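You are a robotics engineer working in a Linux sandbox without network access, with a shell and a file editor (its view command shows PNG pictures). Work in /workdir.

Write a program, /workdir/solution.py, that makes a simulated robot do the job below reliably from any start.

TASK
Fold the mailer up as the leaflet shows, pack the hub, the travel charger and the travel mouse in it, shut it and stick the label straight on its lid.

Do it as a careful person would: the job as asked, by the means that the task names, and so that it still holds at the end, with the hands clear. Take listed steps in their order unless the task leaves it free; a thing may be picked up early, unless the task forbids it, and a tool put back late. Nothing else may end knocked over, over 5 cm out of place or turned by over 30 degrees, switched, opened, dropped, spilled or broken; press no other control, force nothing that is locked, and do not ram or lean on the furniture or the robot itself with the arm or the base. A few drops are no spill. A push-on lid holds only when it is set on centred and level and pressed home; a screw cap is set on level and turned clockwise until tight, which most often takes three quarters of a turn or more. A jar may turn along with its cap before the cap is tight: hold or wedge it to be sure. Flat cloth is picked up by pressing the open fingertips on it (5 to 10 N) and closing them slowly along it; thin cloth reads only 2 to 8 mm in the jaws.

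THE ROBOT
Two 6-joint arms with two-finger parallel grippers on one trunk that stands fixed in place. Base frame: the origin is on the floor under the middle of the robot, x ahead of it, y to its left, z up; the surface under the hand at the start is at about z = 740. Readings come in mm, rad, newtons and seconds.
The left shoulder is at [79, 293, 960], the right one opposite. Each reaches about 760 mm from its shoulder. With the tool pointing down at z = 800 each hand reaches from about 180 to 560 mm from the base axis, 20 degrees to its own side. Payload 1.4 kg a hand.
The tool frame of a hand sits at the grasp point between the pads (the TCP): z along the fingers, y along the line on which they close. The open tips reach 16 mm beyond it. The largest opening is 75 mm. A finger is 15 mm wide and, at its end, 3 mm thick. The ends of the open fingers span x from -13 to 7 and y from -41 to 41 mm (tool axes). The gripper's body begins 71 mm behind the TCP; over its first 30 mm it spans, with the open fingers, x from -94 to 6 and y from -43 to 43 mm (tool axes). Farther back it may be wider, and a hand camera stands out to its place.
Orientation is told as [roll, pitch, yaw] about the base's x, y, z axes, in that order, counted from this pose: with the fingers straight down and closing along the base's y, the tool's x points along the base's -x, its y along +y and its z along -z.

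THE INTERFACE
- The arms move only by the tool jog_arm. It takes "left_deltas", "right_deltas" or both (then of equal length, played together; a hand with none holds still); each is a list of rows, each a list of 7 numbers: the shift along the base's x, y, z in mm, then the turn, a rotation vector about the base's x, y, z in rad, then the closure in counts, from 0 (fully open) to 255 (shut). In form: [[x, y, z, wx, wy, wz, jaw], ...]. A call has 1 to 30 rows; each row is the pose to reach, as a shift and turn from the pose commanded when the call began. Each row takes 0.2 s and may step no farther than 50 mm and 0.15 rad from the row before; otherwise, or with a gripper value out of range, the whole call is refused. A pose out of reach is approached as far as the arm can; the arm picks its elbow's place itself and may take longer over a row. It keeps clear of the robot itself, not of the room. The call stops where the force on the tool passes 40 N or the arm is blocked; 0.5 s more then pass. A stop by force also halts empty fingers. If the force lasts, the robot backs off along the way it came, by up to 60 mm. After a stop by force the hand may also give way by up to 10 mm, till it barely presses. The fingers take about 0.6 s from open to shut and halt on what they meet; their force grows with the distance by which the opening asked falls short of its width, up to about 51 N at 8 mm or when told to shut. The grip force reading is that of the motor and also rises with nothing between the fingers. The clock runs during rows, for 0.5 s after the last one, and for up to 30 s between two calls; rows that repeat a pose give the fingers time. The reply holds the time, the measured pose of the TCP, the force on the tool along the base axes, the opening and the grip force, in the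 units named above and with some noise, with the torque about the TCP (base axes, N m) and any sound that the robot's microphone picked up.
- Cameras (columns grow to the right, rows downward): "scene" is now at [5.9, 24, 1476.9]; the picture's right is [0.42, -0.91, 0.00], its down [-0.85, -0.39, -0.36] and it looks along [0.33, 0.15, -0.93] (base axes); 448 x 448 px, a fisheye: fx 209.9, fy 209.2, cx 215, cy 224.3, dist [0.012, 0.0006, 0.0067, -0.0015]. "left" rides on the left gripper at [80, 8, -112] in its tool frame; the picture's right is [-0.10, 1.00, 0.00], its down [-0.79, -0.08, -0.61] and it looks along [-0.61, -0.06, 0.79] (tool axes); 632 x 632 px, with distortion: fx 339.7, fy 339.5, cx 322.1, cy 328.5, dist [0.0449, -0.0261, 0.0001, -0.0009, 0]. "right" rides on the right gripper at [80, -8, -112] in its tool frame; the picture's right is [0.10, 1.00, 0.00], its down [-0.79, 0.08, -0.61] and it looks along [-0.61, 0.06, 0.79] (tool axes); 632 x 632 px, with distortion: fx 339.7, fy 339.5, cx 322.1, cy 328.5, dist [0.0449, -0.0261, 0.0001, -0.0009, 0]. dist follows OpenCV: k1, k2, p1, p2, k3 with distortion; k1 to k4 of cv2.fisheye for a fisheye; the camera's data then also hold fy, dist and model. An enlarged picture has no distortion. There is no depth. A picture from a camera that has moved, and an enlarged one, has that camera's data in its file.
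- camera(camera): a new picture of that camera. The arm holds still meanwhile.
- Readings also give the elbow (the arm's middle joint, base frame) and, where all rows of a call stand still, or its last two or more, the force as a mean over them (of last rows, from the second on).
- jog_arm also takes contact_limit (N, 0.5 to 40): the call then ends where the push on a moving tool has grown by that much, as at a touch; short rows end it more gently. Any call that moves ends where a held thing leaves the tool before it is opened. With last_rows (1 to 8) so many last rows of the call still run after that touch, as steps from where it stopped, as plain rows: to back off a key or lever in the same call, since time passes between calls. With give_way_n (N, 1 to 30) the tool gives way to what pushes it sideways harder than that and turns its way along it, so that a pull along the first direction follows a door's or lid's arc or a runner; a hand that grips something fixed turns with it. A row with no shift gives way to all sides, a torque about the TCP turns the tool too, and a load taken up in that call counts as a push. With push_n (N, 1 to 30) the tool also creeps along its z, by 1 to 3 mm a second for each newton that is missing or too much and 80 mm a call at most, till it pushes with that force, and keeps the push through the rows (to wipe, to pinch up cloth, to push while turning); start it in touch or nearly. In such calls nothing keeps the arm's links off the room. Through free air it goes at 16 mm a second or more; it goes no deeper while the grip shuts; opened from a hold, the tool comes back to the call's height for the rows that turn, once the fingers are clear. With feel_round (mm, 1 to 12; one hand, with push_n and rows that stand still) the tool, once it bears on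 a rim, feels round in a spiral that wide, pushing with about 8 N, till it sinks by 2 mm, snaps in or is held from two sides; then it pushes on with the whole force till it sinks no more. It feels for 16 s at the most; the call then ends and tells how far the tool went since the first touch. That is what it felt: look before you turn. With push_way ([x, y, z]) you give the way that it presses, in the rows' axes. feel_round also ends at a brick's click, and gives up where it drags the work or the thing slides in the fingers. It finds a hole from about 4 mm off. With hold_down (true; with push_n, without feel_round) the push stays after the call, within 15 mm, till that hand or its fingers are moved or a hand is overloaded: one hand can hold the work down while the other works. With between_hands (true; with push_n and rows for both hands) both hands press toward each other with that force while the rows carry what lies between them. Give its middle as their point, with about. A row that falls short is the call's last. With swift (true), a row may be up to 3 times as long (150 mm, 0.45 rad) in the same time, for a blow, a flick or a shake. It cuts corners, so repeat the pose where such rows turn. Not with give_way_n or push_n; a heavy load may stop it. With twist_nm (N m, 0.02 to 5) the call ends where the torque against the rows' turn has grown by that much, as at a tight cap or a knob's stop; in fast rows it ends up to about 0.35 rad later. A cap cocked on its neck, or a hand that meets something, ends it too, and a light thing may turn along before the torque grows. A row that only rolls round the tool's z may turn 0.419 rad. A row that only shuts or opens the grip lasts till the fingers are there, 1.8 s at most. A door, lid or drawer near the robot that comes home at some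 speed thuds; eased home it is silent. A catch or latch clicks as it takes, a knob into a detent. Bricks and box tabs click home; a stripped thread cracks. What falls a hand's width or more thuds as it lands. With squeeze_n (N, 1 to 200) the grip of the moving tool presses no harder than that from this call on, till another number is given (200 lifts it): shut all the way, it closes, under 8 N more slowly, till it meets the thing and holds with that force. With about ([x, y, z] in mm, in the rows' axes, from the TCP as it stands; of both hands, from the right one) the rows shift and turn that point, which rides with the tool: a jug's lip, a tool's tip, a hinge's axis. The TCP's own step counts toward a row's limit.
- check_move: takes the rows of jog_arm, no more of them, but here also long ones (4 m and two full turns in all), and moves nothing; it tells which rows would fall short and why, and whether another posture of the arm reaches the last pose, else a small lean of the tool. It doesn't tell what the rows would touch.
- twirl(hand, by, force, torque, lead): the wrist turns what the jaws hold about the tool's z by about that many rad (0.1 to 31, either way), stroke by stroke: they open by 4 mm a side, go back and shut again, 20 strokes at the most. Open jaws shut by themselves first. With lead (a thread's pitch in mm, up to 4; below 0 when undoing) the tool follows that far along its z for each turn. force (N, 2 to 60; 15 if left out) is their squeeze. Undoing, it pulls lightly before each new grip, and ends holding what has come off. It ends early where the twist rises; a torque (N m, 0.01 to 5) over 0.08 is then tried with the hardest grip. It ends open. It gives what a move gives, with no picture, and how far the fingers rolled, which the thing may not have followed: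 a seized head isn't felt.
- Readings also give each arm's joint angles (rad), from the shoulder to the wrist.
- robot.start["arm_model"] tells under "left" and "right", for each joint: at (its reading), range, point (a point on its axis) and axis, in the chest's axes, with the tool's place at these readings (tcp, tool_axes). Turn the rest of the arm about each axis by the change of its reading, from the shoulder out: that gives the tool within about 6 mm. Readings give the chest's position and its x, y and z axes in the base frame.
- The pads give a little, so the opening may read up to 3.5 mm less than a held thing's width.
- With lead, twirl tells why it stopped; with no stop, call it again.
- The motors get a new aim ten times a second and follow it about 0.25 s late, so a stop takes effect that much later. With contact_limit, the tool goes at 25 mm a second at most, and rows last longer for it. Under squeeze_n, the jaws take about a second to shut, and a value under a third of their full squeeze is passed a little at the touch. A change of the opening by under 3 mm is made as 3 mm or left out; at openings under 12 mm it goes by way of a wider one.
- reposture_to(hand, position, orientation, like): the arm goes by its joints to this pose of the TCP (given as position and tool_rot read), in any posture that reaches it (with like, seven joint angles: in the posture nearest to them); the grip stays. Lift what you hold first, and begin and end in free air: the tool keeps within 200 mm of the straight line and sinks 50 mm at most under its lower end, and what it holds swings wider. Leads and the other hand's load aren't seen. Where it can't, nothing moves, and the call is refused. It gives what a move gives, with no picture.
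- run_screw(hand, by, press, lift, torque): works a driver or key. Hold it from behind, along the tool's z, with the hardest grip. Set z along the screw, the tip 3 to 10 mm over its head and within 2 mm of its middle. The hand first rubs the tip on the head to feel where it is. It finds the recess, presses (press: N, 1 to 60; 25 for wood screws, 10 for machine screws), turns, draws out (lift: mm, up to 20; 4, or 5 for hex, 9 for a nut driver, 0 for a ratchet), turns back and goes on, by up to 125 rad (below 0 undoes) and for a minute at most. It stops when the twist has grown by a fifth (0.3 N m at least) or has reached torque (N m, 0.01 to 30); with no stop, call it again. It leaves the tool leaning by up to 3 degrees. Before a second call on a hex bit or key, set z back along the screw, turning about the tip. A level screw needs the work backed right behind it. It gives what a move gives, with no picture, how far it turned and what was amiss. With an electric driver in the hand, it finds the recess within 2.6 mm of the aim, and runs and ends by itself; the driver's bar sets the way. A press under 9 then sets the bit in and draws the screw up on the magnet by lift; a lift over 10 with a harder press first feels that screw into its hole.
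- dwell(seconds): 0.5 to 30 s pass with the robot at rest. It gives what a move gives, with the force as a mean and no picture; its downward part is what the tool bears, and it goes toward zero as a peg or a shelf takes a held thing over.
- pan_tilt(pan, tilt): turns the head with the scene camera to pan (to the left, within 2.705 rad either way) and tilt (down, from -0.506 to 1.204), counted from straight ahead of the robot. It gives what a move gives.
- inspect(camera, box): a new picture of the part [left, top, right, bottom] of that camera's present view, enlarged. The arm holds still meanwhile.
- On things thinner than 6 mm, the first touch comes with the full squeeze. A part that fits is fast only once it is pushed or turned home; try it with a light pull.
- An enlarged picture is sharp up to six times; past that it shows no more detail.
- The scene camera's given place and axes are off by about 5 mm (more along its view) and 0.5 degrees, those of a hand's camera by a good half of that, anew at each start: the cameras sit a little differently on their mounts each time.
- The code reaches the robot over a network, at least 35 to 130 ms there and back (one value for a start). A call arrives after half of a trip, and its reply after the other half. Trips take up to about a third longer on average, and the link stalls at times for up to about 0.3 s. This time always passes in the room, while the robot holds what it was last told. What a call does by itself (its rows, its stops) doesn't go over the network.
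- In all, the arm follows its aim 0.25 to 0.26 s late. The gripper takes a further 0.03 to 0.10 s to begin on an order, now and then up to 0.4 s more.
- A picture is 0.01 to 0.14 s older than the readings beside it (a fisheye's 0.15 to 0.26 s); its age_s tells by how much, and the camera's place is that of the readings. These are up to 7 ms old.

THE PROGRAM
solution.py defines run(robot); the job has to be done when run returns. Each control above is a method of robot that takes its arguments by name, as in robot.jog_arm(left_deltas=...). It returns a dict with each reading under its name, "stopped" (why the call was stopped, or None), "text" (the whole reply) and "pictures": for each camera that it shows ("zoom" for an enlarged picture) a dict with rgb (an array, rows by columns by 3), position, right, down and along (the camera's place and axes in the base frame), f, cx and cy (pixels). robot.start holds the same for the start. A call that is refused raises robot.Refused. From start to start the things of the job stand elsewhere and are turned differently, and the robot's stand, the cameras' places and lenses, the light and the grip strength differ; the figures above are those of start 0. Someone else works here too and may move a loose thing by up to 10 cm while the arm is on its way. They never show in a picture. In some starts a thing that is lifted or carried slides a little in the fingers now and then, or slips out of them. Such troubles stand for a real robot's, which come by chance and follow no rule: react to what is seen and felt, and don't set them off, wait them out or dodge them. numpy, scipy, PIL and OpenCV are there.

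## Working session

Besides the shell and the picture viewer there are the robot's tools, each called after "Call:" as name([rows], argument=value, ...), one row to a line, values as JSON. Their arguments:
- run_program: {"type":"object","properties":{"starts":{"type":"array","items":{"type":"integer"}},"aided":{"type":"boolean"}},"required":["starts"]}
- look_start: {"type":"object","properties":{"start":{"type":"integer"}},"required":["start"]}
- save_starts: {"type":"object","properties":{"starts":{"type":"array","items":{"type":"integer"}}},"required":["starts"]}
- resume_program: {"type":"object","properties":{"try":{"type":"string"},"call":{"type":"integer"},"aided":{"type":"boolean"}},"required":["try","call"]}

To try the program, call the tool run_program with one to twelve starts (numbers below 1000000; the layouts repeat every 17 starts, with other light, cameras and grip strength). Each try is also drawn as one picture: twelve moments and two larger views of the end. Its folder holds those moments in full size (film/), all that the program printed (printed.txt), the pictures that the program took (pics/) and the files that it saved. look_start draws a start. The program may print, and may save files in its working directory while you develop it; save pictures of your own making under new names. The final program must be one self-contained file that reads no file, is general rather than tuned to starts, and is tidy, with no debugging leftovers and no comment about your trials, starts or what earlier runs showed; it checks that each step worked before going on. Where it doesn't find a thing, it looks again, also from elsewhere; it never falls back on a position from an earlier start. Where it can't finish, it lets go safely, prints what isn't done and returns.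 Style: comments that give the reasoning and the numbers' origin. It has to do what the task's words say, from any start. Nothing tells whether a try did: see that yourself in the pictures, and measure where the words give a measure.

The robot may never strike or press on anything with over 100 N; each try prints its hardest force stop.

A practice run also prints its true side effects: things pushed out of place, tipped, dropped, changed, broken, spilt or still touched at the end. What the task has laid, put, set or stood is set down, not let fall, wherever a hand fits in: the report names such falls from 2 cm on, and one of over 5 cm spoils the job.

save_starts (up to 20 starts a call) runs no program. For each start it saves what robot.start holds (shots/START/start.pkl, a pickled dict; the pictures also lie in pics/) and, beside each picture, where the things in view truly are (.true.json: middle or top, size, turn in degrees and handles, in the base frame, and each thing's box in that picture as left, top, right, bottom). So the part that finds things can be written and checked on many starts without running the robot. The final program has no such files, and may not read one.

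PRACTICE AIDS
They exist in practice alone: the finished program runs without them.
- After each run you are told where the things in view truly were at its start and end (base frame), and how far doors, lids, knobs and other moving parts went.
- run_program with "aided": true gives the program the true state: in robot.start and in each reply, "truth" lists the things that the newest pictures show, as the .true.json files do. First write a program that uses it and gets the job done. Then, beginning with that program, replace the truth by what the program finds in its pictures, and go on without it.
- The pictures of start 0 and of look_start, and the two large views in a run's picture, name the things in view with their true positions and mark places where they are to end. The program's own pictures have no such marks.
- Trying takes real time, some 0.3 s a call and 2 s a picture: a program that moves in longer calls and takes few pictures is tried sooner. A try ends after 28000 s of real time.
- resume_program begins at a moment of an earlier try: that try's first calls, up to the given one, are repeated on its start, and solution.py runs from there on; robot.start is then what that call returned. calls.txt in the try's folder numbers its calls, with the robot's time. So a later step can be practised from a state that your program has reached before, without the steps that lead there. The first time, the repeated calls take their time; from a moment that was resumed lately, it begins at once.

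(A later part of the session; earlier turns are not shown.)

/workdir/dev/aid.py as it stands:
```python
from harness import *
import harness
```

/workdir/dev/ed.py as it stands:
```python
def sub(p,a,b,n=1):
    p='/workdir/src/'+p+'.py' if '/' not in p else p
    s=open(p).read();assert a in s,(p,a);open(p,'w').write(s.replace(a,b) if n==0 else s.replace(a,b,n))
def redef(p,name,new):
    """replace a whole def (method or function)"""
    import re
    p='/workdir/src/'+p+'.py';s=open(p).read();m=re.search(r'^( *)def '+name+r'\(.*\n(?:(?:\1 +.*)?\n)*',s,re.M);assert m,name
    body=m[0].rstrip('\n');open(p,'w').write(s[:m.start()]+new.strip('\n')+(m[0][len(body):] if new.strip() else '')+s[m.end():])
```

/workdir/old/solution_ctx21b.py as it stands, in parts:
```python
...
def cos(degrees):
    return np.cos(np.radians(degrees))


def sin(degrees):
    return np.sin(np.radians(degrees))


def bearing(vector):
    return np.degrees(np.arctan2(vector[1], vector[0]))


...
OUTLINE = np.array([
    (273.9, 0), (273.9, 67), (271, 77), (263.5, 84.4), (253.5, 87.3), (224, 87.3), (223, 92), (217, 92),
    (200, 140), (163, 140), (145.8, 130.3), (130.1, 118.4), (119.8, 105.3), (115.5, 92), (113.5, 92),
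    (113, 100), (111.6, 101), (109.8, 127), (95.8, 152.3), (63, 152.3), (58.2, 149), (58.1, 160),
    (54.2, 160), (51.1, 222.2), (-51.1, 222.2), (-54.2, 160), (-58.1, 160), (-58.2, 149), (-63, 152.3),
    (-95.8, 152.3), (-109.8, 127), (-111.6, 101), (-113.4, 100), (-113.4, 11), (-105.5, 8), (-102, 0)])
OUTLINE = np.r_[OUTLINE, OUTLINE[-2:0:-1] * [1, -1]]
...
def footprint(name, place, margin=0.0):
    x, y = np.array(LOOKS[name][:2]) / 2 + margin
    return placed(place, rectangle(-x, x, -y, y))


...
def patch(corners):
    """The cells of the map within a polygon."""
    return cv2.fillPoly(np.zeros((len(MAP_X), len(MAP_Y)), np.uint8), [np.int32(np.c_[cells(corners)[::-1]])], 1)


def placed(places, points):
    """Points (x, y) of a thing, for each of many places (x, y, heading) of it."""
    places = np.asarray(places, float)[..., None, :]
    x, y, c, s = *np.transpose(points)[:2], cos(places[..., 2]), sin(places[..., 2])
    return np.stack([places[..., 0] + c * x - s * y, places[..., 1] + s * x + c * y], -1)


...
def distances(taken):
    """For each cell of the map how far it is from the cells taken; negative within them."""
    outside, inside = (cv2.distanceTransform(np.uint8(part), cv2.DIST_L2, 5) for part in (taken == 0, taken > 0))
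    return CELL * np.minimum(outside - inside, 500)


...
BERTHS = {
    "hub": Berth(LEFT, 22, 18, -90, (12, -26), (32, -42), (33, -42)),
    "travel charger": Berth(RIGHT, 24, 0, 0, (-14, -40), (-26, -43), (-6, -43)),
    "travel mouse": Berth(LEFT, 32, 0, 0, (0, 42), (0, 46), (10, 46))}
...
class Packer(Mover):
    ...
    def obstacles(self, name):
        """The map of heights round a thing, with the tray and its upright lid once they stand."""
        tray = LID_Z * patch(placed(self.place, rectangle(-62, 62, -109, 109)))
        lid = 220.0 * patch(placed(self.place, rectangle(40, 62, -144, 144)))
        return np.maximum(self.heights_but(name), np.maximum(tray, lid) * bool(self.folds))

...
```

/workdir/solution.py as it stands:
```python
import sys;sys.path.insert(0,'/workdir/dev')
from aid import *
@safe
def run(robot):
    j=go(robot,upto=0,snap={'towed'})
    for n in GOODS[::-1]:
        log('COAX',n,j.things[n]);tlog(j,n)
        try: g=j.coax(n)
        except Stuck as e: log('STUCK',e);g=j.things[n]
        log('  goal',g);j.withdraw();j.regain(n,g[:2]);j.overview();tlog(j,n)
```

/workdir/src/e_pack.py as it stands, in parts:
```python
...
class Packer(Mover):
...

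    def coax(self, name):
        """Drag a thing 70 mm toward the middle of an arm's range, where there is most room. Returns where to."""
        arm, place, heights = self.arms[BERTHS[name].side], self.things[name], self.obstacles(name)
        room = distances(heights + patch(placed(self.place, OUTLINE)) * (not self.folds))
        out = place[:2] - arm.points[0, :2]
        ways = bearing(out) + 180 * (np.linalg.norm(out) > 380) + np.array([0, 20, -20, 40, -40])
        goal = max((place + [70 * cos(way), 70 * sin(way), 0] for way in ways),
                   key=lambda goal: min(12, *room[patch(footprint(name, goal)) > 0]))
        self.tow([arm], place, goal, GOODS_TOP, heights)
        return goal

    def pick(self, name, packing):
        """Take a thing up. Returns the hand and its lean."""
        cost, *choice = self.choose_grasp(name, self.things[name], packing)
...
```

```bash
cd /workdir && python - <<'EOF'
import sys;sys.path.insert(0,'/workdir/dev')
from ed import *
redef('e_pack','coax','''
    def coax(self, name):
        """Drag a thing 70 mm toward the middle of an arm's range, 380 mm from its shoulder. Returns where to."""
        arm, place, heights = self.arms[BERTHS[name].side], self.things[name], self.obstacles(name)
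        room = distances(heights + patch(placed(self.place, OUTLINE)) * (not self.folds))
        out = place[:2] - arm.points[0, :2]
        ways = bearing(out) + 180 * (np.linalg.norm(out) > 380) + np.array([0, 20, -20, 40, -40])
        # The straightest way that leaves 20 mm round it, as the drag may go 12 mm too far.
        goal = max((place + [70 * cos(way), 70 * sin(way), 0] for way in ways),
                   key=lambda goal: min(20, *room[patch(footprint(name, goal)) > 0]))
        self.tow([arm], place, goal, GOODS_TOP, heights)
        return goal
''')
EOF
python dev/build.py && cp solution.py old/solution_ctx22a.py && cp -r src old/src_ctx22a && diff old/solution_ctx21b.py solution.py; python -m pyflakes solution.py 2>&1 | head; awk 'length>120' solution.py | wc -l; grep -n "trace" solution.py
```

```text
/workdir/solution.py 2545 lines; 1 long; unused: ['run']
1068a1069
>         free[(MAP_X > self.edge) & (MAP_X < 200)] = 1       # there the robot's plate hides the table
1074c1075
<         self.spots = points[(around > 0.45) & (reach < 620)], points[reach < 680]
---
>         self.spots = points[(around > 0.45) & (reach < 640)], points[reach < 680]
1082c1083
<         free[MAP_X < max(self.edge + 12, 200)] = 1      # up to 200 the robot's plate hides the table
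---
>         free[MAP_X < self.edge + 12] = 1
1133c1134
< # What the mailer is dragged by: points, their height, the hands' twists off the line from their shoulders, their least
---
> # What a thing is dragged by: points, their height, the hands' twists off the line from their shoulders, their least
1138a1140
> GOODS_TOP = Handle(np.zeros((1, 2)), GOODS_HEIGHT - 3, (0, 30, -30, 65, -65), 0, 10)
1373c1375
<     def drag_way(self, arm, tracks, handle, other):
---
>     def drag_way(self, arm, tracks, handle, other, heights):
1375c1377
<         heights, tight = self.heights_but(), []
---
>         tight = []
1391c1393
<         self.expect(tight, "the mailer is out of reach")
---
>         self.expect(tight, f"what is to be dragged is out of the {arm.name} hand's reach")
1406c1408,1410
<         """Make up what the two soft arms lag behind the places {arm: place} to which they drag the mailer."""
---
>         """Make up what the soft arms lag behind the places {arm: place} at which their drag is to end."""
>         places = list(ends.values())
>         line = unit((places[0] - places[-1]) * [1, 1, 0])
1409,1410c1413
<             # Card doesn't stretch, so the part with which the hands would only strain against each other is left out.
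<             line = unit(np.subtract(*ends.values()) * [1, 1, 0])
---
>             # Card doesn't stretch, so the part with which two hands would only strain against each other is left out.
1419,1422c1422,1425
<     def drag(self, goal, handle):
<         """Drag the mailer to a place under two fingertips, which press on two of the handle's points."""
<         tracks = placed(np.linspace(self.place, self.place + shift(self.place, goal), 6), handle.points)
<         # A fingertip creeps over the card by 2 mm and a seventh of its way, so it starts that much behind.
---
>     def tow(self, arms, start, goal, handle, heights):
>         """Drag something from one place to another under fingertips, which press on points of a handle."""
>         tracks = placed(np.linspace(start, start + shift(start, goal), 6), handle.points)
>         # A fingertip creeps over card by 2 mm and a seventh of its way, so it starts that much behind.
1425,1426c1428,1429
<         for arm in self.arms.values():
<             ways[arm] = way = self.drag_way(arm, tracks.swapaxes(0, 1), handle, way)
---
>         for arm in arms:
>             ways[arm] = way = self.drag_way(arm, tracks.swapaxes(0, 1), handle, way, heights)
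1431c1434
<         # The push is right only at the height where the card stopped the finger.
---
>         # The push is right only at the height where the finger was stopped.
1437a1441,1444
> 
>     def drag(self, goal, handle):
>         """Drag the mailer to a place with both hands."""
>         self.tow(self.arms.values(), self.place, goal, handle, self.heights_but())
1439c1446
<         self.park(*ways)
---
>         self.park(*self.arms.values())
1533a1541,1552
>     def coax(self, name):
>         """Drag a thing 70 mm toward the middle of an arm's range, 380 mm from its shoulder. Returns where to."""
>         arm, place, heights = self.arms[BERTHS[name].side], self.things[name], self.obstacles(name)
>         room = distances(heights + patch(placed(self.place, OUTLINE)) * (not self.folds))
>         out = place[:2] - arm.points[0, :2]
>         ways = bearing(out) + 180 * (np.linalg.norm(out) > 380) + np.array([0, 20, -20, 40, -40])
>         # The straightest way that leaves 20 mm round it, as the drag may go 12 mm too far.
>         goal = max((place + [70 * cos(way), 70 * sin(way), 0] for way in ways),
>                    key=lambda goal: min(20, *room[patch(footprint(name, goal)) > 0]))
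>         self.tow([arm], place, goal, GOODS_TOP, heights)
>         return goal
> 
1537c1556,1557
<         self.expect(cost < np.inf, f"the {name} is out of reach")
---
>         if cost == np.inf:              # a fingertip may lean any way, so it gets 12 cm farther than jaws across a thing
>             raise Lost(self.coax(name))
1591c1611
<         for _ in range(5):
---
>         for _ in range(7):
python3.13: No module named pyflakes
1
```

Call:
run_program(starts=[222,223,224,225,226,227,228,229,230,232,233,234])

```text
start 222: the program ran to its end; ended at 1101 s after 799 calls; force stops 2, the hardest at 47 N; side effects: kit mouse on the floor; kit mouse was dropped, not set down; picture: runs/145_start222/film.png
truly, at the start (base frame, mm): mailer middle [419.0, 37.0, 741.0], turned -91.0 degrees; hub middle [558.0, 265.0, 748.0], turned -106.0 degrees; mailer inside top [423.0, 37.0, 743.0], turned -91.0 degrees; travel charger middle [346.0, -248.0, 751.0], turned -26.0 degrees; travel mouse middle [473.0, 427.0, 752.0], turned -119.0 degrees; label middle [657.0, -173.0, 815.0], turned -52.0 degrees; mailer right front ear middle [333.0, -86.0, 741.0], turned to -0.0 degrees (shut 90.0, open 0.0); mailer left front ear middle [337.0, 163.0, 741.0], turned to -0.0 degrees (shut 90.0, open 0.0); mailer front wall middle [334.0, 39.0, 741.0], turned to 0.0 degrees (shut 90.0, open 0.0); mailer left outer wall middle [421.0, 169.0, 741.0], turned to -0.0 degrees (shut 90.0, open 0.0); mailer right outer wall middle [417.0, -95.0, 741.0], turned to -0.0 degrees (shut 90.0, open 0.0); mailer right wall top middle [416.0, -127.0, 741.0], turned to 0.0 degrees (shut 90.0, open 0.0); mailer left wall top middle [421.0, 201.0, 741.0],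 turned to 0.0 degrees (shut 90.0, open 0.0); mailer right inner wall middle [416.0, -158.0, 741.0], turned to 0.0 degrees (shut 90.0, open 0.0); mailer left inner wall middle [421.0, 232.0, 741.0], turned to 0.0 degrees (shut 90.0, open 0.0); mailer left back ear middle [504.0, 161.0, 741.0], turned to 0.0 degrees (shut 90.0, open 0.0)
truly, at the end (base frame, mm): mailer middle [330.0, 150.0, 741.0], turned -43.0 degrees; hub middle [384.0, 151.0, 751.0], turned 137.0 degrees; mailer inside top [333.0, 153.0, 743.0], turned -43.0 degrees; travel charger middle [373.0, 92.0, 754.0], turned -43.0 degrees; label middle [657.0, -173.0, 815.0], turned -52.0 degrees; mailer left lid wing middle [262.0, 243.0, 843.0], turned to 0.1 degrees (shut 90.0, open 0.0); orange clip caddy middle [340.0, 450.0, 759.0], turned -84.0 degrees; mailer left wall top middle [257.0, 219.0, 798.0], turned to 91.8 degrees (shut 90.0, open 0.0); mailer left outer wall middle [255.0, 222.0, 770.0], turned to 89.5 degrees (shut 90.0, open 0.0); mailer left inner wall middle [260.0, 217.0, 770.0], turned to 87.5 degrees (shut 90.0, open 0.0); mailer tuck flap middle [313.0, 133.0, 907.0], turned to -8.4 degrees (shut 90.0, open 0.0); mailer lid middle [345.0, 166.0, 842.0], turned to 36.6 degrees (shut 90.0, open 0.0); mailer left front ear middle [236.0, 196.0, 769.0], turned to 89.5 degrees (shut 90.0, open 0.0); mailer back wall middle [368.0, 191.0, 770.0], turned to 91.3 degrees (shut 90.0, open 0.0); mailer front wall middle [291.0, 109.0, 770.0], turned to 90.3 degrees (shut 90.0, open 0.0); mailer right lid wing middle [427.0, 88.0, 843.0], turned to -0.7 degrees (shut 90.0, open 0.0)
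truly, parts that move: mailer right front ear turns from 90 (shut) to 0 (open) degrees: -0 at the start, -10.2 to 150.6 on the way, 89.5 at the end; mailer left front ear turns from 90 (shut) to 0 (open) degrees: -0 at the start, -24 to 153.2 on the way, 89.5 at the end; mailer front wall turns from 90 (shut) to 0 (open) degrees: 0 at the start, -1.1 to 146.7 on the way, 90.3 at the end; mailer left outer wall turns from 90 (shut) to 0 (open) degrees: -0 at the start, -0.3 to 90.5 on the way, 89.5 at the end; mailer right outer wall turns from 90 (shut) to 0 (open) degrees: -0 at the start, -0.1 to 90.4 on the way, 89.6 at the end; mailer right wall top turns from 90 (shut) to 0 (open) degrees: 0 at the start, -0.2 to 98.8 on the way, 91.2 at the end; mailer left wall top turns from 90 (shut) to 0 (open) degrees: 0 at the start, -0.2 to 98.2 on the way, 91.8 at the end; mailer right inner wall turns from 90 (shut) to 0 (open) degrees: 0 at the start, 0 to 110.8 on the way, 88.1 at the end
Trying again, as a move ended early (stopped in row 1 (left hand): the force on the tool passed its limit at 47 N).
Trying again, as a move ended early (out of reach).
Trying again, as the travel mouse can't be found.
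Stopped, as the travel mouse can't be found. Not done: packing the travel mouse, the lid's flaps, shutting the lid, the label.

start 223: the program ran to its end; ended at 1103 s after 699 calls; force stops 0; side effects: none; picture: runs/145_start223/film.png
truly, at the start (base frame, mm): mailer middle [435.0, 22.0, 741.0], turned 164.0 degrees; hub middle [351.0, 223.0, 748.0], turned -82.0 degrees; mailer inside top [434.0, 18.0, 743.0], turned 164.0 degrees; travel charger middle [322.0, -296.0, 751.0], turned -152.0 degrees; travel mouse middle [535.0, 248.0, 752.0], turned -135.0 degrees; label middle [488.0, -443.0, 815.0], turned -71.0 degrees; mailer right lid wing middle [280.0, -111.0, 741.0], turned to 0.0 degrees (shut 90.0, open 0.0); orange clip caddy middle [290.0, 350.0, 759.0], turned -84.0 degrees; mailer lid middle [389.0, -141.0, 741.0], turned to -0.0 degrees (shut 90.0, open 0.0); mailer tuck flap middle [367.0, -217.0, 741.0], turned to -0.0 degrees (shut 90.0, open 0.0); mailer right back ear middle [292.0, -25.0, 741.0], turned to 0.0 degrees (shut 90.0, open 0.0); mailer back wall middle [412.0, -60.0, 741.0], turned to -0.0 degrees (shut 90.0, open 0.0); mailer left lid wing middle [497.0, -172.0, 741.0], turned to 0.0 degrees (shut 90.0, open 0.0); mailer right outer wall middle [308.0, 57.0, 741.0], turned to -0.0 degrees (shut 90.0, open 0.0); mailer right wall top middle [277.0, 66.0, 741.0], turned to 0.0 degrees (shut 90.0, open 0.0); mailer right inner wall middle [247.0, 74.0, 741.0], turned to 0.0 degrees (shut 90.0, open 0.0)
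truly, at the end (base frame, mm): mailer middle [381.0, 5.0, 741.0], turned -68.0 degrees; label middle [390.0, -19.0, 801.0], turned -70.0 degrees; orange clip caddy middle [290.0, 350.0, 759.0], turned -84.0 degrees; label feeder middle [520.0, -428.0, 777.0], turned -75.0 degrees; mailer left wall top middle [344.0, 98.0, 799.0], turned to 80.8 degrees (shut 90.0, open 0.0); mailer left outer wall middle [343.0, 101.0, 770.0], turned to 89.6 degrees (shut 90.0, open 0.0); mailer left back ear middle [373.0, 109.0, 768.0], turned to 89.5 degrees (shut 90.0, open 0.0); mailer left inner wall middle [345.0, 94.0, 772.0], turned to 98.4 degrees (shut 90.0, open 0.0); mailer left lid wing middle [346.0, 90.0, 778.0], turned to 90.0 degrees (shut 90.0, open 0.0); mailer left front ear middle [314.0, 86.0, 769.0], turned to 89.5 degrees (shut 90.0, open 0.0); mailer right front ear middle [388.0, -100.0, 769.0], turned to 89.5 degrees (shut 90.0, open 0.0); mailer right wall top middle [418.0, -89.0, 799.0], turned to 81.8 degrees (shut 90.0, open 0.0)
truly, parts that move: mailer right lid wing turns from 90 (shut) to 0 (open) degrees: 0 at the start, -3.1 to 153.3 on the way, 90 at the end; mailer lid turns from 90 (shut) to 0 (open) degrees: -0 at the start, -24.4 to 88.3 on the way, 87.9 at the end; mailer tuck flap turns from 90 (shut) to 0 (open) degrees: -0 at the start, -0 to 112.7 on the way, 91.6 at the end; mailer right back ear turns from 90 (shut) to 0 (open) degrees: 0 at the start, -1 to 147.7 on the way, 89.5 at the end; mailer back wall turns from 90 (shut) to 0 (open) degrees: -0 at the start, -1.4 to 91.4 on the way, 91.3 at the end; mailer left lid wing turns from 90 (shut) to 0 (open) degrees: 0 at the start, -5.1 to 151.9 on the way, 90 at the end;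 mailer right outer wall turns from 90 (shut) to 0 (open) degrees: -0 at the start, -0.1 to 90.5 on the way, 89.6 at the end; mailer right wall top turns from 90 (shut) to 0 (open) degrees: 0 at the start, -0.1 to 97.9 on the way, 81.8 at the end
The mailer is folded, packed, shut and labelled.

start 224: the program ran to its end; ended at 1083 s after 696 calls; force stops 0; side effects: none; picture: runs/145_start224/film.png
truly, at the start (base frame, mm): mailer middle [315.0, -21.0, 741.0], turned -85.0 degrees; hub middle [334.0, 278.0, 748.0], turned 172.0 degrees; mailer inside top [319.0, -21.0, 743.0], turned -85.0 degrees; travel charger middle [288.0, -392.0, 751.0], turned -67.0 degrees; travel mouse middle [526.0, 177.0, 752.0], turned -99.0 degrees; label middle [393.0, -411.0, 815.0], turned -112.0 degrees; mailer right inner wall middle [332.0, -215.0, 741.0], turned to 0.0 degrees (shut 90.0, open 0.0); mailer right wall top middle [329.0, -184.0, 741.0], turned to 0.0 degrees (shut 90.0, open 0.0); mailer right outer wall middle [327.0, -153.0, 741.0], turned to -0.0 degrees (shut 90.0, open 0.0); mailer right back ear middle [409.0, -138.0, 741.0], turned to 0.0 degrees (shut 90.0, open 0.0); mailer right front ear middle [243.0, -153.0, 741.0], turned to -0.0 degrees (shut 90.0, open 0.0); mailer left front ear middle [220.0, 96.0, 741.0], turned to -0.0 degrees (shut 90.0, open 0.0); mailer left outer wall middle [303.0, 110.0, 741.0], turned to -0.0 degrees (shut 90.0, open 0.0); mailer front wall middle [230.0, -29.0, 741.0], turned to 0.0 degrees (shut 90.0, open 0.0); mailer left wall top middle [300.0, 142.0, 741.0], turned to 0.0 degrees (shut 90.0, open 0.0); mailer left inner wall middle [297.0, 173.0, 741.0], turned to 0.0 degrees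 (shut 90.0, open 0.0)
truly, at the end (base frame, mm): mailer middle [363.0, 28.0, 741.0], turned -85.0 degrees; label middle [363.0, 5.0, 801.0], turned -86.0 degrees; orange clip caddy middle [290.0, 350.0, 759.0], turned -84.0 degrees; label feeder middle [414.0, -425.0, 777.0], turned -104.0 degrees; mailer left wall top middle [355.0, 128.0, 799.0], turned to 80.3 degrees (shut 90.0, open 0.0); mailer left front ear middle [323.0, 126.0, 769.0], turned to 89.5 degrees (shut 90.0, open 0.0); mailer left outer wall middle [355.0, 132.0, 770.0], turned to 89.6 degrees (shut 90.0, open 0.0); mailer left inner wall middle [356.0, 124.0, 772.0], turned to 98.9 degrees (shut 90.0, open 0.0); mailer left lid wing middle [355.0, 119.0, 778.0], turned to 93.3 degrees (shut 90.0, open 0.0); mailer left back ear middle [386.0, 131.0, 768.0], turned to 89.5 degrees (shut 90.0, open 0.0); mailer right wall top middle [372.0, -71.0, 799.0], turned to 81.6 degrees (shut 90.0, open 0.0); mailer right front ear middle [340.0, -74.0, 769.0], turned to 89.5 degrees (shut 90.0, open 0.0)
truly, parts that move: mailer right inner wall turns from 90 (shut) to 0 (open) degrees: 0 at the start, 0 to 99.9 on the way, 97.6 at the end; mailer right wall top turns from 90 (shut) to 0 (open) degrees: 0 at the start, -0.2 to 99.3 on the way, 81.6 at the end; mailer right outer wall turns from 90 (shut) to 0 (open) degrees: -0 at the start, -0 to 90.5 on the way, 89.6 at the end; mailer right back ear turns from 90 (shut) to 0 (open) degrees: 0 at the start, -1 to 146.8 on the way, 89.5 at the end; mailer right front ear turns from 90 (shut) to 0 (open) degrees: -0 at the start, -37.6 to 153.2 on the way, 89.5 at the end; mailer left front ear turns from 90 (shut) to 0 (open) degrees: -0 at the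 start, -17.4 to 152.7 on the way, 89.5 at the end; mailer left outer wall turns from 90 (shut) to 0 (open) degrees: -0 at the start, -0 to 90.5 on the way, 89.6 at the end; mailer front wall turns from 90 (shut) to 0 (open) degrees: 0 at the start, -0.3 to 150.9 on the way, 89.1 at the end
The mailer is folded, packed, shut and labelled.

start 225: the program ran to its end; ended at 1142 s after 678 calls; force stops 0; side effects: none; picture: runs/145_start225/film.png
truly, at the start (base frame, mm): mailer middle [394.0, -4.0, 741.0], turned -104.0 degrees; hub middle [432.0, 314.0, 748.0], turned 101.0 degrees; mailer inside top [397.0, -5.0, 743.0], turned -104.0 degrees; travel charger middle [374.0, -386.0, 751.0], turned -171.0 degrees; travel mouse middle [529.0, 340.0, 752.0], turned -67.0 degrees; label middle [494.0, -256.0, 815.0], turned -119.0 degrees; mailer right inner wall middle [346.0, -194.0, 741.0], turned to 0.0 degrees (shut 90.0, open 0.0); mailer right wall top middle [354.0, -163.0, 741.0], turned to 0.0 degrees (shut 90.0, open 0.0); mailer right outer wall middle [361.0, -132.0, 741.0], turned to -0.0 degrees (shut 90.0, open 0.0); mailer right back ear middle [444.0, -146.0, 741.0], turned to 0.0 degrees (shut 90.0, open 0.0); mailer right front ear middle [282.0, -105.0, 741.0], turned to -0.0 degrees (shut 90.0, open 0.0); label feeder middle [526.0, -274.0, 777.0], turned -119.0 degrees; mailer left front ear middle [343.0, 137.0, 741.0], turned to -0.0 degrees (shut 90.0, open 0.0); mailer right lid wing middle [531.0, -155.0, 741.0], turned to 0.0 degrees (shut 90.0, open 0.0); mailer front wall middle [311.0, 16.0, 741.0], turned to 0.0 degrees (shut 90.0, open 0.0); mailer back wall middle [476.0, -25.0, 741.0], turned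 to -0.0 degrees (shut 90.0, open 0.0)
truly, at the end (base frame, mm): mailer middle [358.0, -8.0, 741.0], turned -89.0 degrees; travel charger middle [347.0, -54.0, 754.0], turned -89.0 degrees; label middle [358.0, -30.0, 801.0], turned -90.0 degrees; orange clip caddy middle [340.0, 400.0, 759.0], turned -84.0 degrees; label feeder middle [519.0, -276.0, 777.0], turned -113.0 degrees; mailer right wall top middle [359.0, -108.0, 799.0], turned to 79.6 degrees (shut 90.0, open 0.0); mailer right front ear middle [327.0, -109.0, 769.0], turned to 89.5 degrees (shut 90.0, open 0.0); mailer right outer wall middle [359.0, -112.0, 770.0], turned to 89.6 degrees (shut 90.0, open 0.0); mailer left wall top middle [357.0, 92.0, 799.0], turned to 81.9 degrees (shut 90.0, open 0.0); mailer right lid wing middle [358.0, -100.0, 778.0], turned to 90.0 degrees (shut 90.0, open 0.0); mailer right inner wall middle [359.0, -105.0, 772.0], turned to 99.6 degrees (shut 90.0, open 0.0); mailer left front ear middle [325.0, 92.0, 769.0], turned to 89.5 degrees (shut 90.0, open 0.0); mailer left outer wall middle [357.0, 95.0, 770.0], turned to 89.6 degrees (shut 90.0, open 0.0); mailer left inner wall middle [357.0, 88.0, 771.0], turned to 97.3 degrees (shut 90.0, open 0.0); mailer left lid wing middle [356.0, 83.0, 778.0], turned to 93.6 degrees (shut 90.0, open 0.0); mailer left back ear middle [388.0, 92.0, 768.0], turned to 89.5 degrees (shut 90.0, open 0.0)
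truly, parts that move: mailer right inner wall turns from 90 (shut) to 0 (open) degrees: 0 at the start, 0 to 110.5 on the way, 99.6 at the end; mailer right wall top turns from 90 (shut) to 0 (open) degrees: 0 at the start, -0.2 to 98.6 on the way, 79.6 at the end; mailer right outer wall turns from 90 (shut) to 0 (open) degrees: -0 at the start, -0.2 to 90.5 on the way, 89.6 at the end; mailer right back ear turns from 90 (shut) to 0 (open) degrees: 0 at the start, -1 to 147.9 on the way, 89.5 at the end; mailer right front ear turns from 90 (shut) to 0 (open) degrees: -0 at the start, -27.8 to 148.1 on the way, 89.5 at the end; mailer left front ear turns from 90 (shut) to 0 (open) degrees: -0 at the start, -12.7 to 152.5 on the way, 89.5 at the end; mailer right lid wing turns from 90 (shut) to 0 (open) degrees: 0 at the start, -3 to 154.2 on the way, 90 at the end; mailer front wall turns from 90 (shut) to 0 (open) degrees: 0 at the start, -0.5 to 148.4 on the way, 89.1 at the end
The mailer is folded, packed, shut and labelled.

start 226: the program ran to its end; ended at 1174 s after 725 calls; force stops 0; side effects: none; picture: runs/145_start226/film.png
truly, at the start (base frame, mm): mailer middle [480.0, 81.0, 741.0], turned 146.0 degrees; hub middle [422.0, 402.0, 748.0], turned 172.0 degrees; mailer inside top [477.0, 78.0, 743.0], turned 146.0 degrees; travel charger middle [316.0, -321.0, 751.0], turned -165.0 degrees; travel mouse middle [503.0, 289.0, 752.0], turned 77.0 degrees; label middle [515.0, -237.0, 815.0], turned -97.0 degrees; mailer right inner wall middle [317.0, 189.0, 741.0], turned to 0.0 degrees (shut 90.0, open 0.0); mailer right wall top middle [343.0, 172.0, 741.0], turned to 0.0 degrees (shut 90.0, open 0.0); mailer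 right outer wall middle [370.0, 154.0, 741.0], turned to -0.0 degrees (shut 90.0, open 0.0); mailer right front ear middle [422.0, 220.0, 741.0], turned to -0.0 degrees (shut 90.0, open 0.0); mailer right back ear middle [329.0, 80.0, 741.0], turned to 0.0 degrees (shut 90.0, open 0.0); mailer right lid wing middle [292.0, 2.0, 741.0], turned to 0.0 degrees (shut 90.0, open 0.0); mailer tuck flap middle [342.0, -126.0, 741.0], turned to -0.0 degrees (shut 90.0, open 0.0); orange clip caddy middle [290.0, 400.0, 759.0], turned -84.0 degrees; mailer lid middle [386.0, -59.0, 741.0], turned to -0.0 degrees (shut 90.0, open 0.0); mailer front wall middle [527.0, 152.0, 741.0], turned to 0.0 degrees (shut 90.0, open 0.0)
truly, at the end (base frame, mm): mailer middle [355.0, -6.0, 741.0], turned -89.0 degrees; label middle [354.0, -29.0, 801.0], turned -90.0 degrees; orange clip caddy middle [290.0, 400.0, 759.0], turned -84.0 degrees; mailer right wall top middle [356.0, -106.0, 799.0], turned to 80.7 degrees (shut 90.0, open 0.0); mailer left wall top middle [354.0, 94.0, 799.0], turned to 80.7 degrees (shut 90.0, open 0.0); mailer right front ear middle [324.0, -107.0, 769.0], turned to 89.5 degrees (shut 90.0, open 0.0); mailer left front ear middle [322.0, 94.0, 769.0], turned to 89.5 degrees (shut 90.0, open 0.0); mailer right outer wall middle [357.0, -110.0, 770.0], turned to 89.6 degrees (shut 90.0, open 0.0); mailer left outer wall middle [354.0, 97.0, 770.0], turned to 89.6 degrees (shut 90.0, open 0.0); mailer right lid wing middle [355.0, -98.0, 778.0], turned to 89.5 degrees (shut 90.0, open 0.0); label feeder middle [542.0, -248.0, 777.0], turned -89.0 degrees; mailer right inner wall middle [356.0, -102.0, 772.0], turned to 98.5 degrees (shut 90.0, open 0.0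); mailer left inner wall middle [354.0, 90.0, 772.0], turned to 98.5 degrees (shut 90.0, open 0.0); mailer left lid wing middle [353.0, 85.0, 778.0], turned to 92.4 degrees (shut 90.0, open 0.0); mailer left back ear middle [385.0, 94.0, 768.0], turned to 89.5 degrees (shut 90.0, open 0.0)
truly, parts that move: mailer right inner wall turns from 90 (shut) to 0 (open) degrees: 0 at the start, 0 to 104.9 on the way, 98.5 at the end; mailer right wall top turns from 90 (shut) to 0 (open) degrees: 0 at the start, -0.2 to 99.1 on the way, 80.7 at the end; mailer right outer wall turns from 90 (shut) to 0 (open) degrees: -0 at the start, -0 to 90.4 on the way, 89.6 at the end; mailer right front ear turns from 90 (shut) to 0 (open) degrees: -0 at the start, -45.2 to 149.4 on the way, 89.5 at the end; mailer right back ear turns from 90 (shut) to 0 (open) degrees: 0 at the start, -1 to 148.7 on the way, 89.5 at the end; mailer right lid wing turns from 90 (shut) to 0 (open) degrees: 0 at the start, -3.9 to 151.5 on the way, 89.5 at the end; mailer tuck flap turns from 90 (shut) to 0 (open) degrees: -0 at the start, -0.4 to 113 on the way, 91.6 at the end; mailer lid turns from 90 (shut) to 0 (open) degrees: -0 at the start, -24.7 to 88.3 on the way, 87.9 at the end
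The mailer is folded, packed, shut and labelled.

start 227: the program ran to its end; ended at 1053 s after 615 calls; force stops 0; side effects: none; picture: runs/145_start227/film.png
truly, at the start (base frame, mm): mailer middle [457.0, -67.0, 741.0], turned -159.0 degrees; hub middle [565.0, 141.0, 748.0], turned -79.0 degrees; mailer inside top [459.0, -71.0, 743.0], turned -159.0 degrees; travel charger middle [391.0, -544.0, 751.0], turned 140.0 degrees; travel mouse middle [327.0, 118.0, 752.0], turned -66.0 degrees; label middle [643.0, -379.0, 815.0], turned -118.0 degrees; mailer right front ear middle [310.0, -35.0, 741.0], turned to -0.0 degrees (shut 90.0, open 0.0); mailer front wall middle [426.0, 12.0, 741.0], turned to 0.0 degrees (shut 90.0, open 0.0); orange clip caddy middle [340.0, 250.0, 759.0], turned -84.0 degrees; mailer right lid wing middle [414.0, -266.0, 741.0], turned to 0.0 degrees (shut 90.0, open 0.0); mailer right back ear middle [371.0, -190.0, 741.0], turned to 0.0 degrees (shut 90.0, open 0.0); mailer right outer wall middle [334.0, -115.0, 741.0], turned to -0.0 degrees (shut 90.0, open 0.0); mailer right wall top middle [304.0, -127.0, 741.0], turned to 0.0 degrees (shut 90.0, open 0.0); mailer right inner wall middle [275.0, -138.0, 741.0], turned to 0.0 degrees (shut 90.0, open 0.0); mailer left front ear middle [543.0, 56.0, 741.0], turned to -0.0 degrees (shut 90.0, open 0.0); mailer lid middle [518.0, -224.0, 741.0], turned to -0.0 degrees (shut 90.0, open 0.0)
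truly, at the end (base frame, mm): mailer middle [360.0, -15.0, 741.0], turned -85.0 degrees; travel charger middle [352.0, -60.0, 754.0], turned 94.0 degrees; label middle [362.0, -36.0, 801.0], turned -86.0 degrees; orange clip caddy middle [340.0, 250.0, 759.0], turned -84.0 degrees; mailer right wall top middle [369.0, -114.0, 799.0], turned to 80.3 degrees (shut 90.0, open 0.0); mailer right front ear middle [337.0, -117.0, 769.0], turned to 89.5 degrees (shut 90.0, open 0.0); mailer right outer wall middle [369.0, -118.0, 770.0], turned to 89.6 degrees (shut 90.0, open 0.0); mailer right lid wing middle [367.0, -106.0, 778.0], turned to 90.1 degrees (shut 90.0, open 0.0); mailer right inner wall middle [368.0, -111.0, 772.0], turned to 98.8 degrees (shut 90.0, open 0.0); mailer left wall top middle [352.0, 85.0, 799.0], turned to 80.5 degrees (shut 90.0, open 0.0); mailer left front ear middle [320.0, 83.0, 769.0], turned to 89.5 degrees (shut 90.0, open 0.0); mailer left outer wall middle [352.0, 89.0, 770.0], turned to 89.6 degrees (shut 90.0, open 0.0); mailer left inner wall middle [353.0, 82.0, 772.0], turned to 98.7 degrees (shut 90.0, open 0.0); mailer left lid wing middle [352.0, 76.0, 778.0], turned to 92.4 degrees (shut 90.0, open 0.0); mailer left back ear middle [383.0, 88.0, 768.0], turned to 89.5 degrees (shut 90.0, open 0.0)
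truly, parts that move: mailer right front ear turns from 90 (shut) to 0 (open) degrees: -0 at the start, -16.2 to 152.6 on the way, 89.5 at the end; mailer front wall turns from 90 (shut) to 0 (open) degrees: 0 at the start, 0 to 150.3 on the way, 89.1 at the end; mailer right lid wing turns from 90 (shut) to 0 (open) degrees: 0 at the start, -5.2 to 153.1 on the way, 90.1 at the end; mailer right back ear turns from 90 (shut) to 0 (open) degrees: 0 at the start, -4.9 to 147.1 on the way, 89.5 at the end; mailer right outer wall turns from 90 (shut) to 0 (open) degrees: -0 at the start, -0 to 90.4 on the way, 89.6 at the end; mailer right wall top turns from 90 (shut) to 0 (open) degrees: 0 at the start, -0.1 to 98.7 on the way, 80.3 at the end; mailer right inner wall turns from 90 (shut) to 0 (open) degrees: 0 at the start, 0 to 108 on the way, 98.8 at the end; mailer left front ear turns from 90 (shut) to 0 (open) degrees: -0 at the start, -35.1 to 145.8 on the way, 89.5 at the end
The mailer is folded, packed, shut and labelled.

start 228: the program ran to its end; ended at 997 s after 593 calls; force stops 0; side effects: none; picture: runs/145_start228/film.png
truly, at the start (base frame, mm): mailer middle [358.0, -92.0, 741.0], turned -104.0 degrees; hub middle [520.0, 311.0, 748.0], turned -163.0 degrees; mailer inside top [362.0, -93.0, 743.0], turned -104.0 degrees; travel charger middle [306.0, -412.0, 751.0], turned -144.0 degrees; travel mouse middle [523.0, 188.0, 752.0], turned -72.0 degrees; label middle [630.0, -369.0, 815.0], turned -87.0 degrees; mailer right outer wall middle [326.0, -220.0, 741.0], turned to -0.0 degrees (shut 90.0, open 0.0); mailer right wall top middle [318.0, -250.0, 741.0], turned to 0.0 degrees (shut 90.0, open 0.0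); mailer right back ear middle [409.0, -233.0, 741.0], turned to 0.0 degrees (shut 90.0, open 0.0); mailer right inner wall middle [311.0, -281.0, 741.0], turned to 0.0 degrees (shut 90.0, open 0.0); mailer right front ear middle [247.0, -192.0, 741.0], turned to -0.0 degrees (shut 90.0, open 0.0); orange clip caddy middle [340.0, 300.0, 759.0], turned -84.0 degrees; mailer back wall middle [441.0, -112.0, 741.0], turned to -0.0 degrees (shut 90.0, open 0.0); mailer front wall middle [276.0, -71.0, 741.0], turned to 0.0 degrees (shut 90.0, open 0.0); mailer right lid wing middle [495.0, -242.0, 741.0], turned to 0.0 degrees (shut 90.0, open 0.0); mailer lid middle [522.0, -133.0, 741.0], turned to -0.0 degrees (shut 90.0, open 0.0)
truly, at the end (base frame, mm): mailer middle [364.0, -15.0, 741.0], turned -90.0 degrees; travel charger middle [353.0, -62.0, 754.0], turned -90.0 degrees; label middle [363.0, -37.0, 801.0], turned -90.0 degrees; orange clip caddy middle [340.0, 300.0, 759.0], turned -84.0 degrees; mailer right wall top middle [365.0, -115.0, 799.0], turned to 80.9 degrees (shut 90.0, open 0.0); mailer right front ear middle [333.0, -115.0, 769.0], turned to 89.5 degrees (shut 90.0, open 0.0); mailer right outer wall middle [365.0, -118.0, 770.0], turned to 89.6 degrees (shut 90.0, open 0.0); mailer right lid wing middle [364.0, -107.0, 778.0], turned to 90.3 degrees (shut 90.0, open 0.0); mailer right inner wall middle [365.0, -111.0, 772.0], turned to 98.3 degrees (shut 90.0, open 0.0); mailer left wall top middle [364.0, 85.0, 799.0], turned to 80.6 degrees (shut 90.0, open 0.0); mailer left front ear middle [331.0, 85.0, 769.0], turned to 89.5 degrees (shut 90.0, open 0.0); mailer left outer wall middle [364.0, 89.0, 770.0], turned to 89.6 degrees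 (shut 90.0, open 0.0); mailer left inner wall middle [364.0, 82.0, 772.0], turned to 98.6 degrees (shut 90.0, open 0.0); mailer left lid wing middle [363.0, 76.0, 778.0], turned to 94.4 degrees (shut 90.0, open 0.0); mailer left back ear middle [395.0, 86.0, 768.0], turned to 89.5 degrees (shut 90.0, open 0.0)
truly, parts that move: mailer right outer wall turns from 90 (shut) to 0 (open) degrees: -0 at the start, -0 to 90.5 on the way, 89.6 at the end; mailer right wall top turns from 90 (shut) to 0 (open) degrees: 0 at the start, -0.1 to 98.4 on the way, 80.9 at the end; mailer right back ear turns from 90 (shut) to 0 (open) degrees: 0 at the start, -1 to 146.7 on the way, 89.5 at the end; mailer right inner wall turns from 90 (shut) to 0 (open) degrees: 0 at the start, 0 to 105.1 on the way, 98.3 at the end; mailer right front ear turns from 90 (shut) to 0 (open) degrees: -0 at the start, -29.8 to 147.1 on the way, 89.5 at the end; mailer back wall turns from 90 (shut) to 0 (open) degrees: -0 at the start, -0.5 to 91.4 on the way, 91.3 at the end; mailer front wall turns from 90 (shut) to 0 (open) degrees: 0 at the start, 0 to 148.9 on the way, 89.1 at the end; mailer right lid wing turns from 90 (shut) to 0 (open) degrees: 0 at the start, -2 to 155.3 on the way, 90.3 at the end
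The mailer is folded, packed, shut and labelled.

start 229: the program ran to its end; ended at 1146 s after 786 calls; force stops 0; side effects: none; picture: runs/145_start229/film.png
truly, at the start (base frame, mm): mailer middle [412.0, -159.0, 741.0], turned 19.0 degrees; hub middle [399.0, 338.0, 748.0], turned -67.0 degrees; mailer inside top [410.0, -156.0, 743.0], turned 19.0 degrees; travel charger middle [299.0, -445.0, 751.0], turned -27.0 degrees; travel mouse middle [463.0, 470.0, 752.0], turned 97.0 degrees; label middle [388.0, -397.0, 815.0], turned -81.0 degrees; mailer left outer wall middle [287.0, -203.0, 741.0], turned to -0.0 degrees (shut 90.0, open 0.0); mailer left front ear middle [321.0, -279.0, 741.0], turned to -0.0 degrees (shut 90.0, open 0.0); mailer left wall top middle [257.0, -213.0, 741.0], turned to 0.0 degrees (shut 90.0, open 0.0); mailer left inner wall middle [227.0, -223.0, 741.0], turned to 0.0 degrees (shut 90.0, open 0.0); mailer left back ear middle [266.0, -121.0, 741.0], turned to 0.0 degrees (shut 90.0, open 0.0); mailer front wall middle [439.0, -239.0, 741.0], turned to 0.0 degrees (shut 90.0, open 0.0); mailer tuck flap middle [330.0, 75.0, 741.0], turned to -0.0 degrees (shut 90.0, open 0.0); mailer left lid wing middle [249.0, -36.0, 741.0], turned to 0.0 degrees (shut 90.0, open 0.0); mailer back wall middle [384.0, -79.0, 741.0], turned to -0.0 degrees (shut 90.0, open 0.0); label feeder middle [425.0, -391.0, 777.0], turned -81.0 degrees
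truly, at the end (base frame, mm): mailer middle [365.0, -4.0, 741.0], turned -71.0 degrees; label middle [374.0, -24.0, 801.0], turned -72.0 degrees; orange clip caddy middle [290.0, 350.0, 759.0], turned -84.0 degrees; label feeder middle [425.0, -391.0, 777.0], turned -81.0 degrees; mailer left wall top middle [333.0, 91.0, 799.0], turned to 79.9 degrees (shut 90.0, open 0.0); mailer right front ear middle [367.0, -109.0, 769.0], turned to 89.5 degrees (shut 90.0, open 0.0); mailer right wall top middle [397.0, -99.0, 799.0], turned to 81.2 degrees (shut 90.0, open 0.0); mailer left outer wall middle [332.0, 94.0, 770.0], turned to 89.6 degrees (shut 90.0, open 0.0); mailer left back ear middle [362.0, 101.0, 768.0], turned to 89.5 degrees (shut 90.0, open 0.0); mailer left inner wall middle [334.0, 87.0, 772.0], turned to 99.2 degrees (shut 90.0, open 0.0); mailer left lid wing middle [335.0, 81.0, 778.0], turned to 94.5 degrees (shut 90.0, open 0.0); mailer left front ear middle [302.0, 80.0, 769.0], turned to 89.5 degrees (shut 90.0, open 0.0); mailer right outer wall middle [399.0, -102.0, 770.0], turned to 89.6 degrees (shut 90.0, open 0.0); mailer right lid wing middle [394.0, -91.0, 778.0], turned to 90.0 degrees (shut 90.0, open 0.0); mailer right inner wall middle [396.0, -95.0, 772.0], turned to 98.0 degrees (shut 90.0, open 0.0)
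truly, parts that move: mailer left outer wall turns from 90 (shut) to 0 (open) degrees: -0 at the start, -0.2 to 90.4 on the way, 89.6 at the end; mailer left front ear turns from 90 (shut) to 0 (open) degrees: -0 at the start, -13.4 to 151.6 on the way, 89.5 at the end; mailer left wall top turns from 90 (shut) to 0 (open) degrees: 0 at the start, -0.2 to 99.3 on the way, 79.9 at the end; mailer left inner wall turns from 90 (shut) to 0 (open) degrees: 0 at the start, 0 to 111.8 on the way, 99.2 at the end; mailer left back ear turns from 90 (shut) to 0 (open) degrees: 0 at the start, -5 to 147.2 on the way, 89.5 at the end; mailer front wall turns from 90 (shut) to 0 (open) degrees: 0 at the start, -1.2 to 148.8 on the way, 89.1 at the end; mailer tuck flap turns from 90 (shut) to 0 (open) degrees: -0 at the start, -0.3 to 112.9 on the way, 91.7 at the end; mailer left lid wing turns from 90 (shut) to 0 (open) degrees: 0 at the start, -1.8 to 159.5 on the way, 94.5 at the end
The mailer is folded, packed, shut and labelled.

start 230: the program ran to its end; ended at 967 s after 584 calls; force stops 0; side effects: none; picture: runs/145_start230/film.png
truly, at the start (base frame, mm): mailer middle [388.0, -196.0, 741.0], turned -109.0 degrees; hub middle [471.0, 413.0, 748.0], turned -112.0 degrees; mailer inside top [392.0, -197.0, 743.0], turned -109.0 degrees; travel charger middle [336.0, -501.0, 751.0], turned -22.0 degrees; travel mouse middle [318.0, 129.0, 752.0], turned 85.0 degrees; label middle [508.0, -458.0, 815.0], turned -121.0 degrees; mailer right wall top middle [334.0, -350.0, 741.0], turned to 0.0 degrees (shut 90.0, open 0.0); mailer right outer wall middle [344.0, -320.0, 741.0], turned to -0.0 degrees (shut 90.0, open 0.0); mailer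 right inner wall middle [324.0, -380.0, 741.0], turned to 0.0 degrees (shut 90.0, open 0.0); mailer right back ear middle [426.0, -341.0, 741.0], turned to 0.0 degrees (shut 90.0, open 0.0); mailer left front ear middle [350.0, -50.0, 741.0], turned to -0.0 degrees (shut 90.0, open 0.0); mailer right front ear middle [268.0, -286.0, 741.0], turned to -0.0 degrees (shut 90.0, open 0.0); mailer right lid wing middle [511.0, -358.0, 741.0], turned to 0.0 degrees (shut 90.0, open 0.0); mailer back wall middle [468.0, -224.0, 741.0], turned to -0.0 degrees (shut 90.0, open 0.0); mailer front wall middle [308.0, -168.0, 741.0], turned to 0.0 degrees (shut 90.0, open 0.0); mailer left wall top middle [442.0, -41.0, 741.0], turned to 0.0 degrees (shut 90.0, open 0.0)
truly, at the end (base frame, mm): mailer middle [358.0, -12.0, 741.0], turned -90.0 degrees; travel charger middle [346.0, -57.0, 754.0], turned 90.0 degrees; label middle [357.0, -35.0, 801.0], turned -90.0 degrees; orange clip caddy middle [290.0, 300.0, 759.0], turned -84.0 degrees; label feeder middle [540.0, -478.0, 777.0], turned -121.0 degrees; mailer right wall top middle [358.0, -112.0, 799.0], turned to 80.5 degrees (shut 90.0, open 0.0); mailer right front ear middle [326.0, -112.0, 769.0], turned to 89.5 degrees (shut 90.0, open 0.0); mailer right outer wall middle [358.0, -116.0, 770.0], turned to 89.6 degrees (shut 90.0, open 0.0); mailer right lid wing middle [357.0, -104.0, 778.0], turned to 90.0 degrees (shut 90.0, open 0.0); mailer right inner wall middle [358.0, -108.0, 772.0], turned to 98.7 degrees (shut 90.0, open 0.0); mailer left wall top middle [358.0, 88.0, 799.0], turned to 81.1 degrees (shut 90.0, open 0.0); mailer left front ear middle [326.0, 88.0, 769.0], turned to 89.5 degrees (shut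 90.0, open 0.0); mailer left outer wall middle [358.0, 92.0, 770.0], turned to 89.6 degrees (shut 90.0, open 0.0); mailer left inner wall middle [358.0, 84.0, 772.0], turned to 98.1 degrees (shut 90.0, open 0.0); mailer left lid wing middle [357.0, 79.0, 778.0], turned to 92.9 degrees (shut 90.0, open 0.0); mailer left back ear middle [389.0, 88.0, 768.0], turned to 89.5 degrees (shut 90.0, open 0.0)
truly, parts that move: mailer right wall top turns from 90 (shut) to 0 (open) degrees: 0 at the start, -0.2 to 97.9 on the way, 80.5 at the end; mailer right outer wall turns from 90 (shut) to 0 (open) degrees: -0 at the start, -0 to 90.5 on the way, 89.6 at the end; mailer right inner wall turns from 90 (shut) to 0 (open) degrees: 0 at the start, 0 to 109.5 on the way, 98.7 at the end; mailer right back ear turns from 90 (shut) to 0 (open) degrees: 0 at the start, -1 to 147.8 on the way, 89.5 at the end; mailer left front ear turns from 90 (shut) to 0 (open) degrees: -0 at the start, -13.6 to 160.8 on the way, 89.5 at the end; mailer right front ear turns from 90 (shut) to 0 (open) degrees: -0 at the start, -29.6 to 147.5 on the way, 89.5 at the end; mailer right lid wing turns from 90 (shut) to 0 (open) degrees: 0 at the start, -3.3 to 153 on the way, 90 at the end; mailer back wall turns from 90 (shut) to 0 (open) degrees: -0 at the start, -0.5 to 91.4 on the way, 91.3 at the end
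The mailer is folded, packed, shut and labelled.

start 232: the program ran to its end; ended at 973 s after 576 calls; force stops 0; side effects: none; picture: runs/145_start232/film.png
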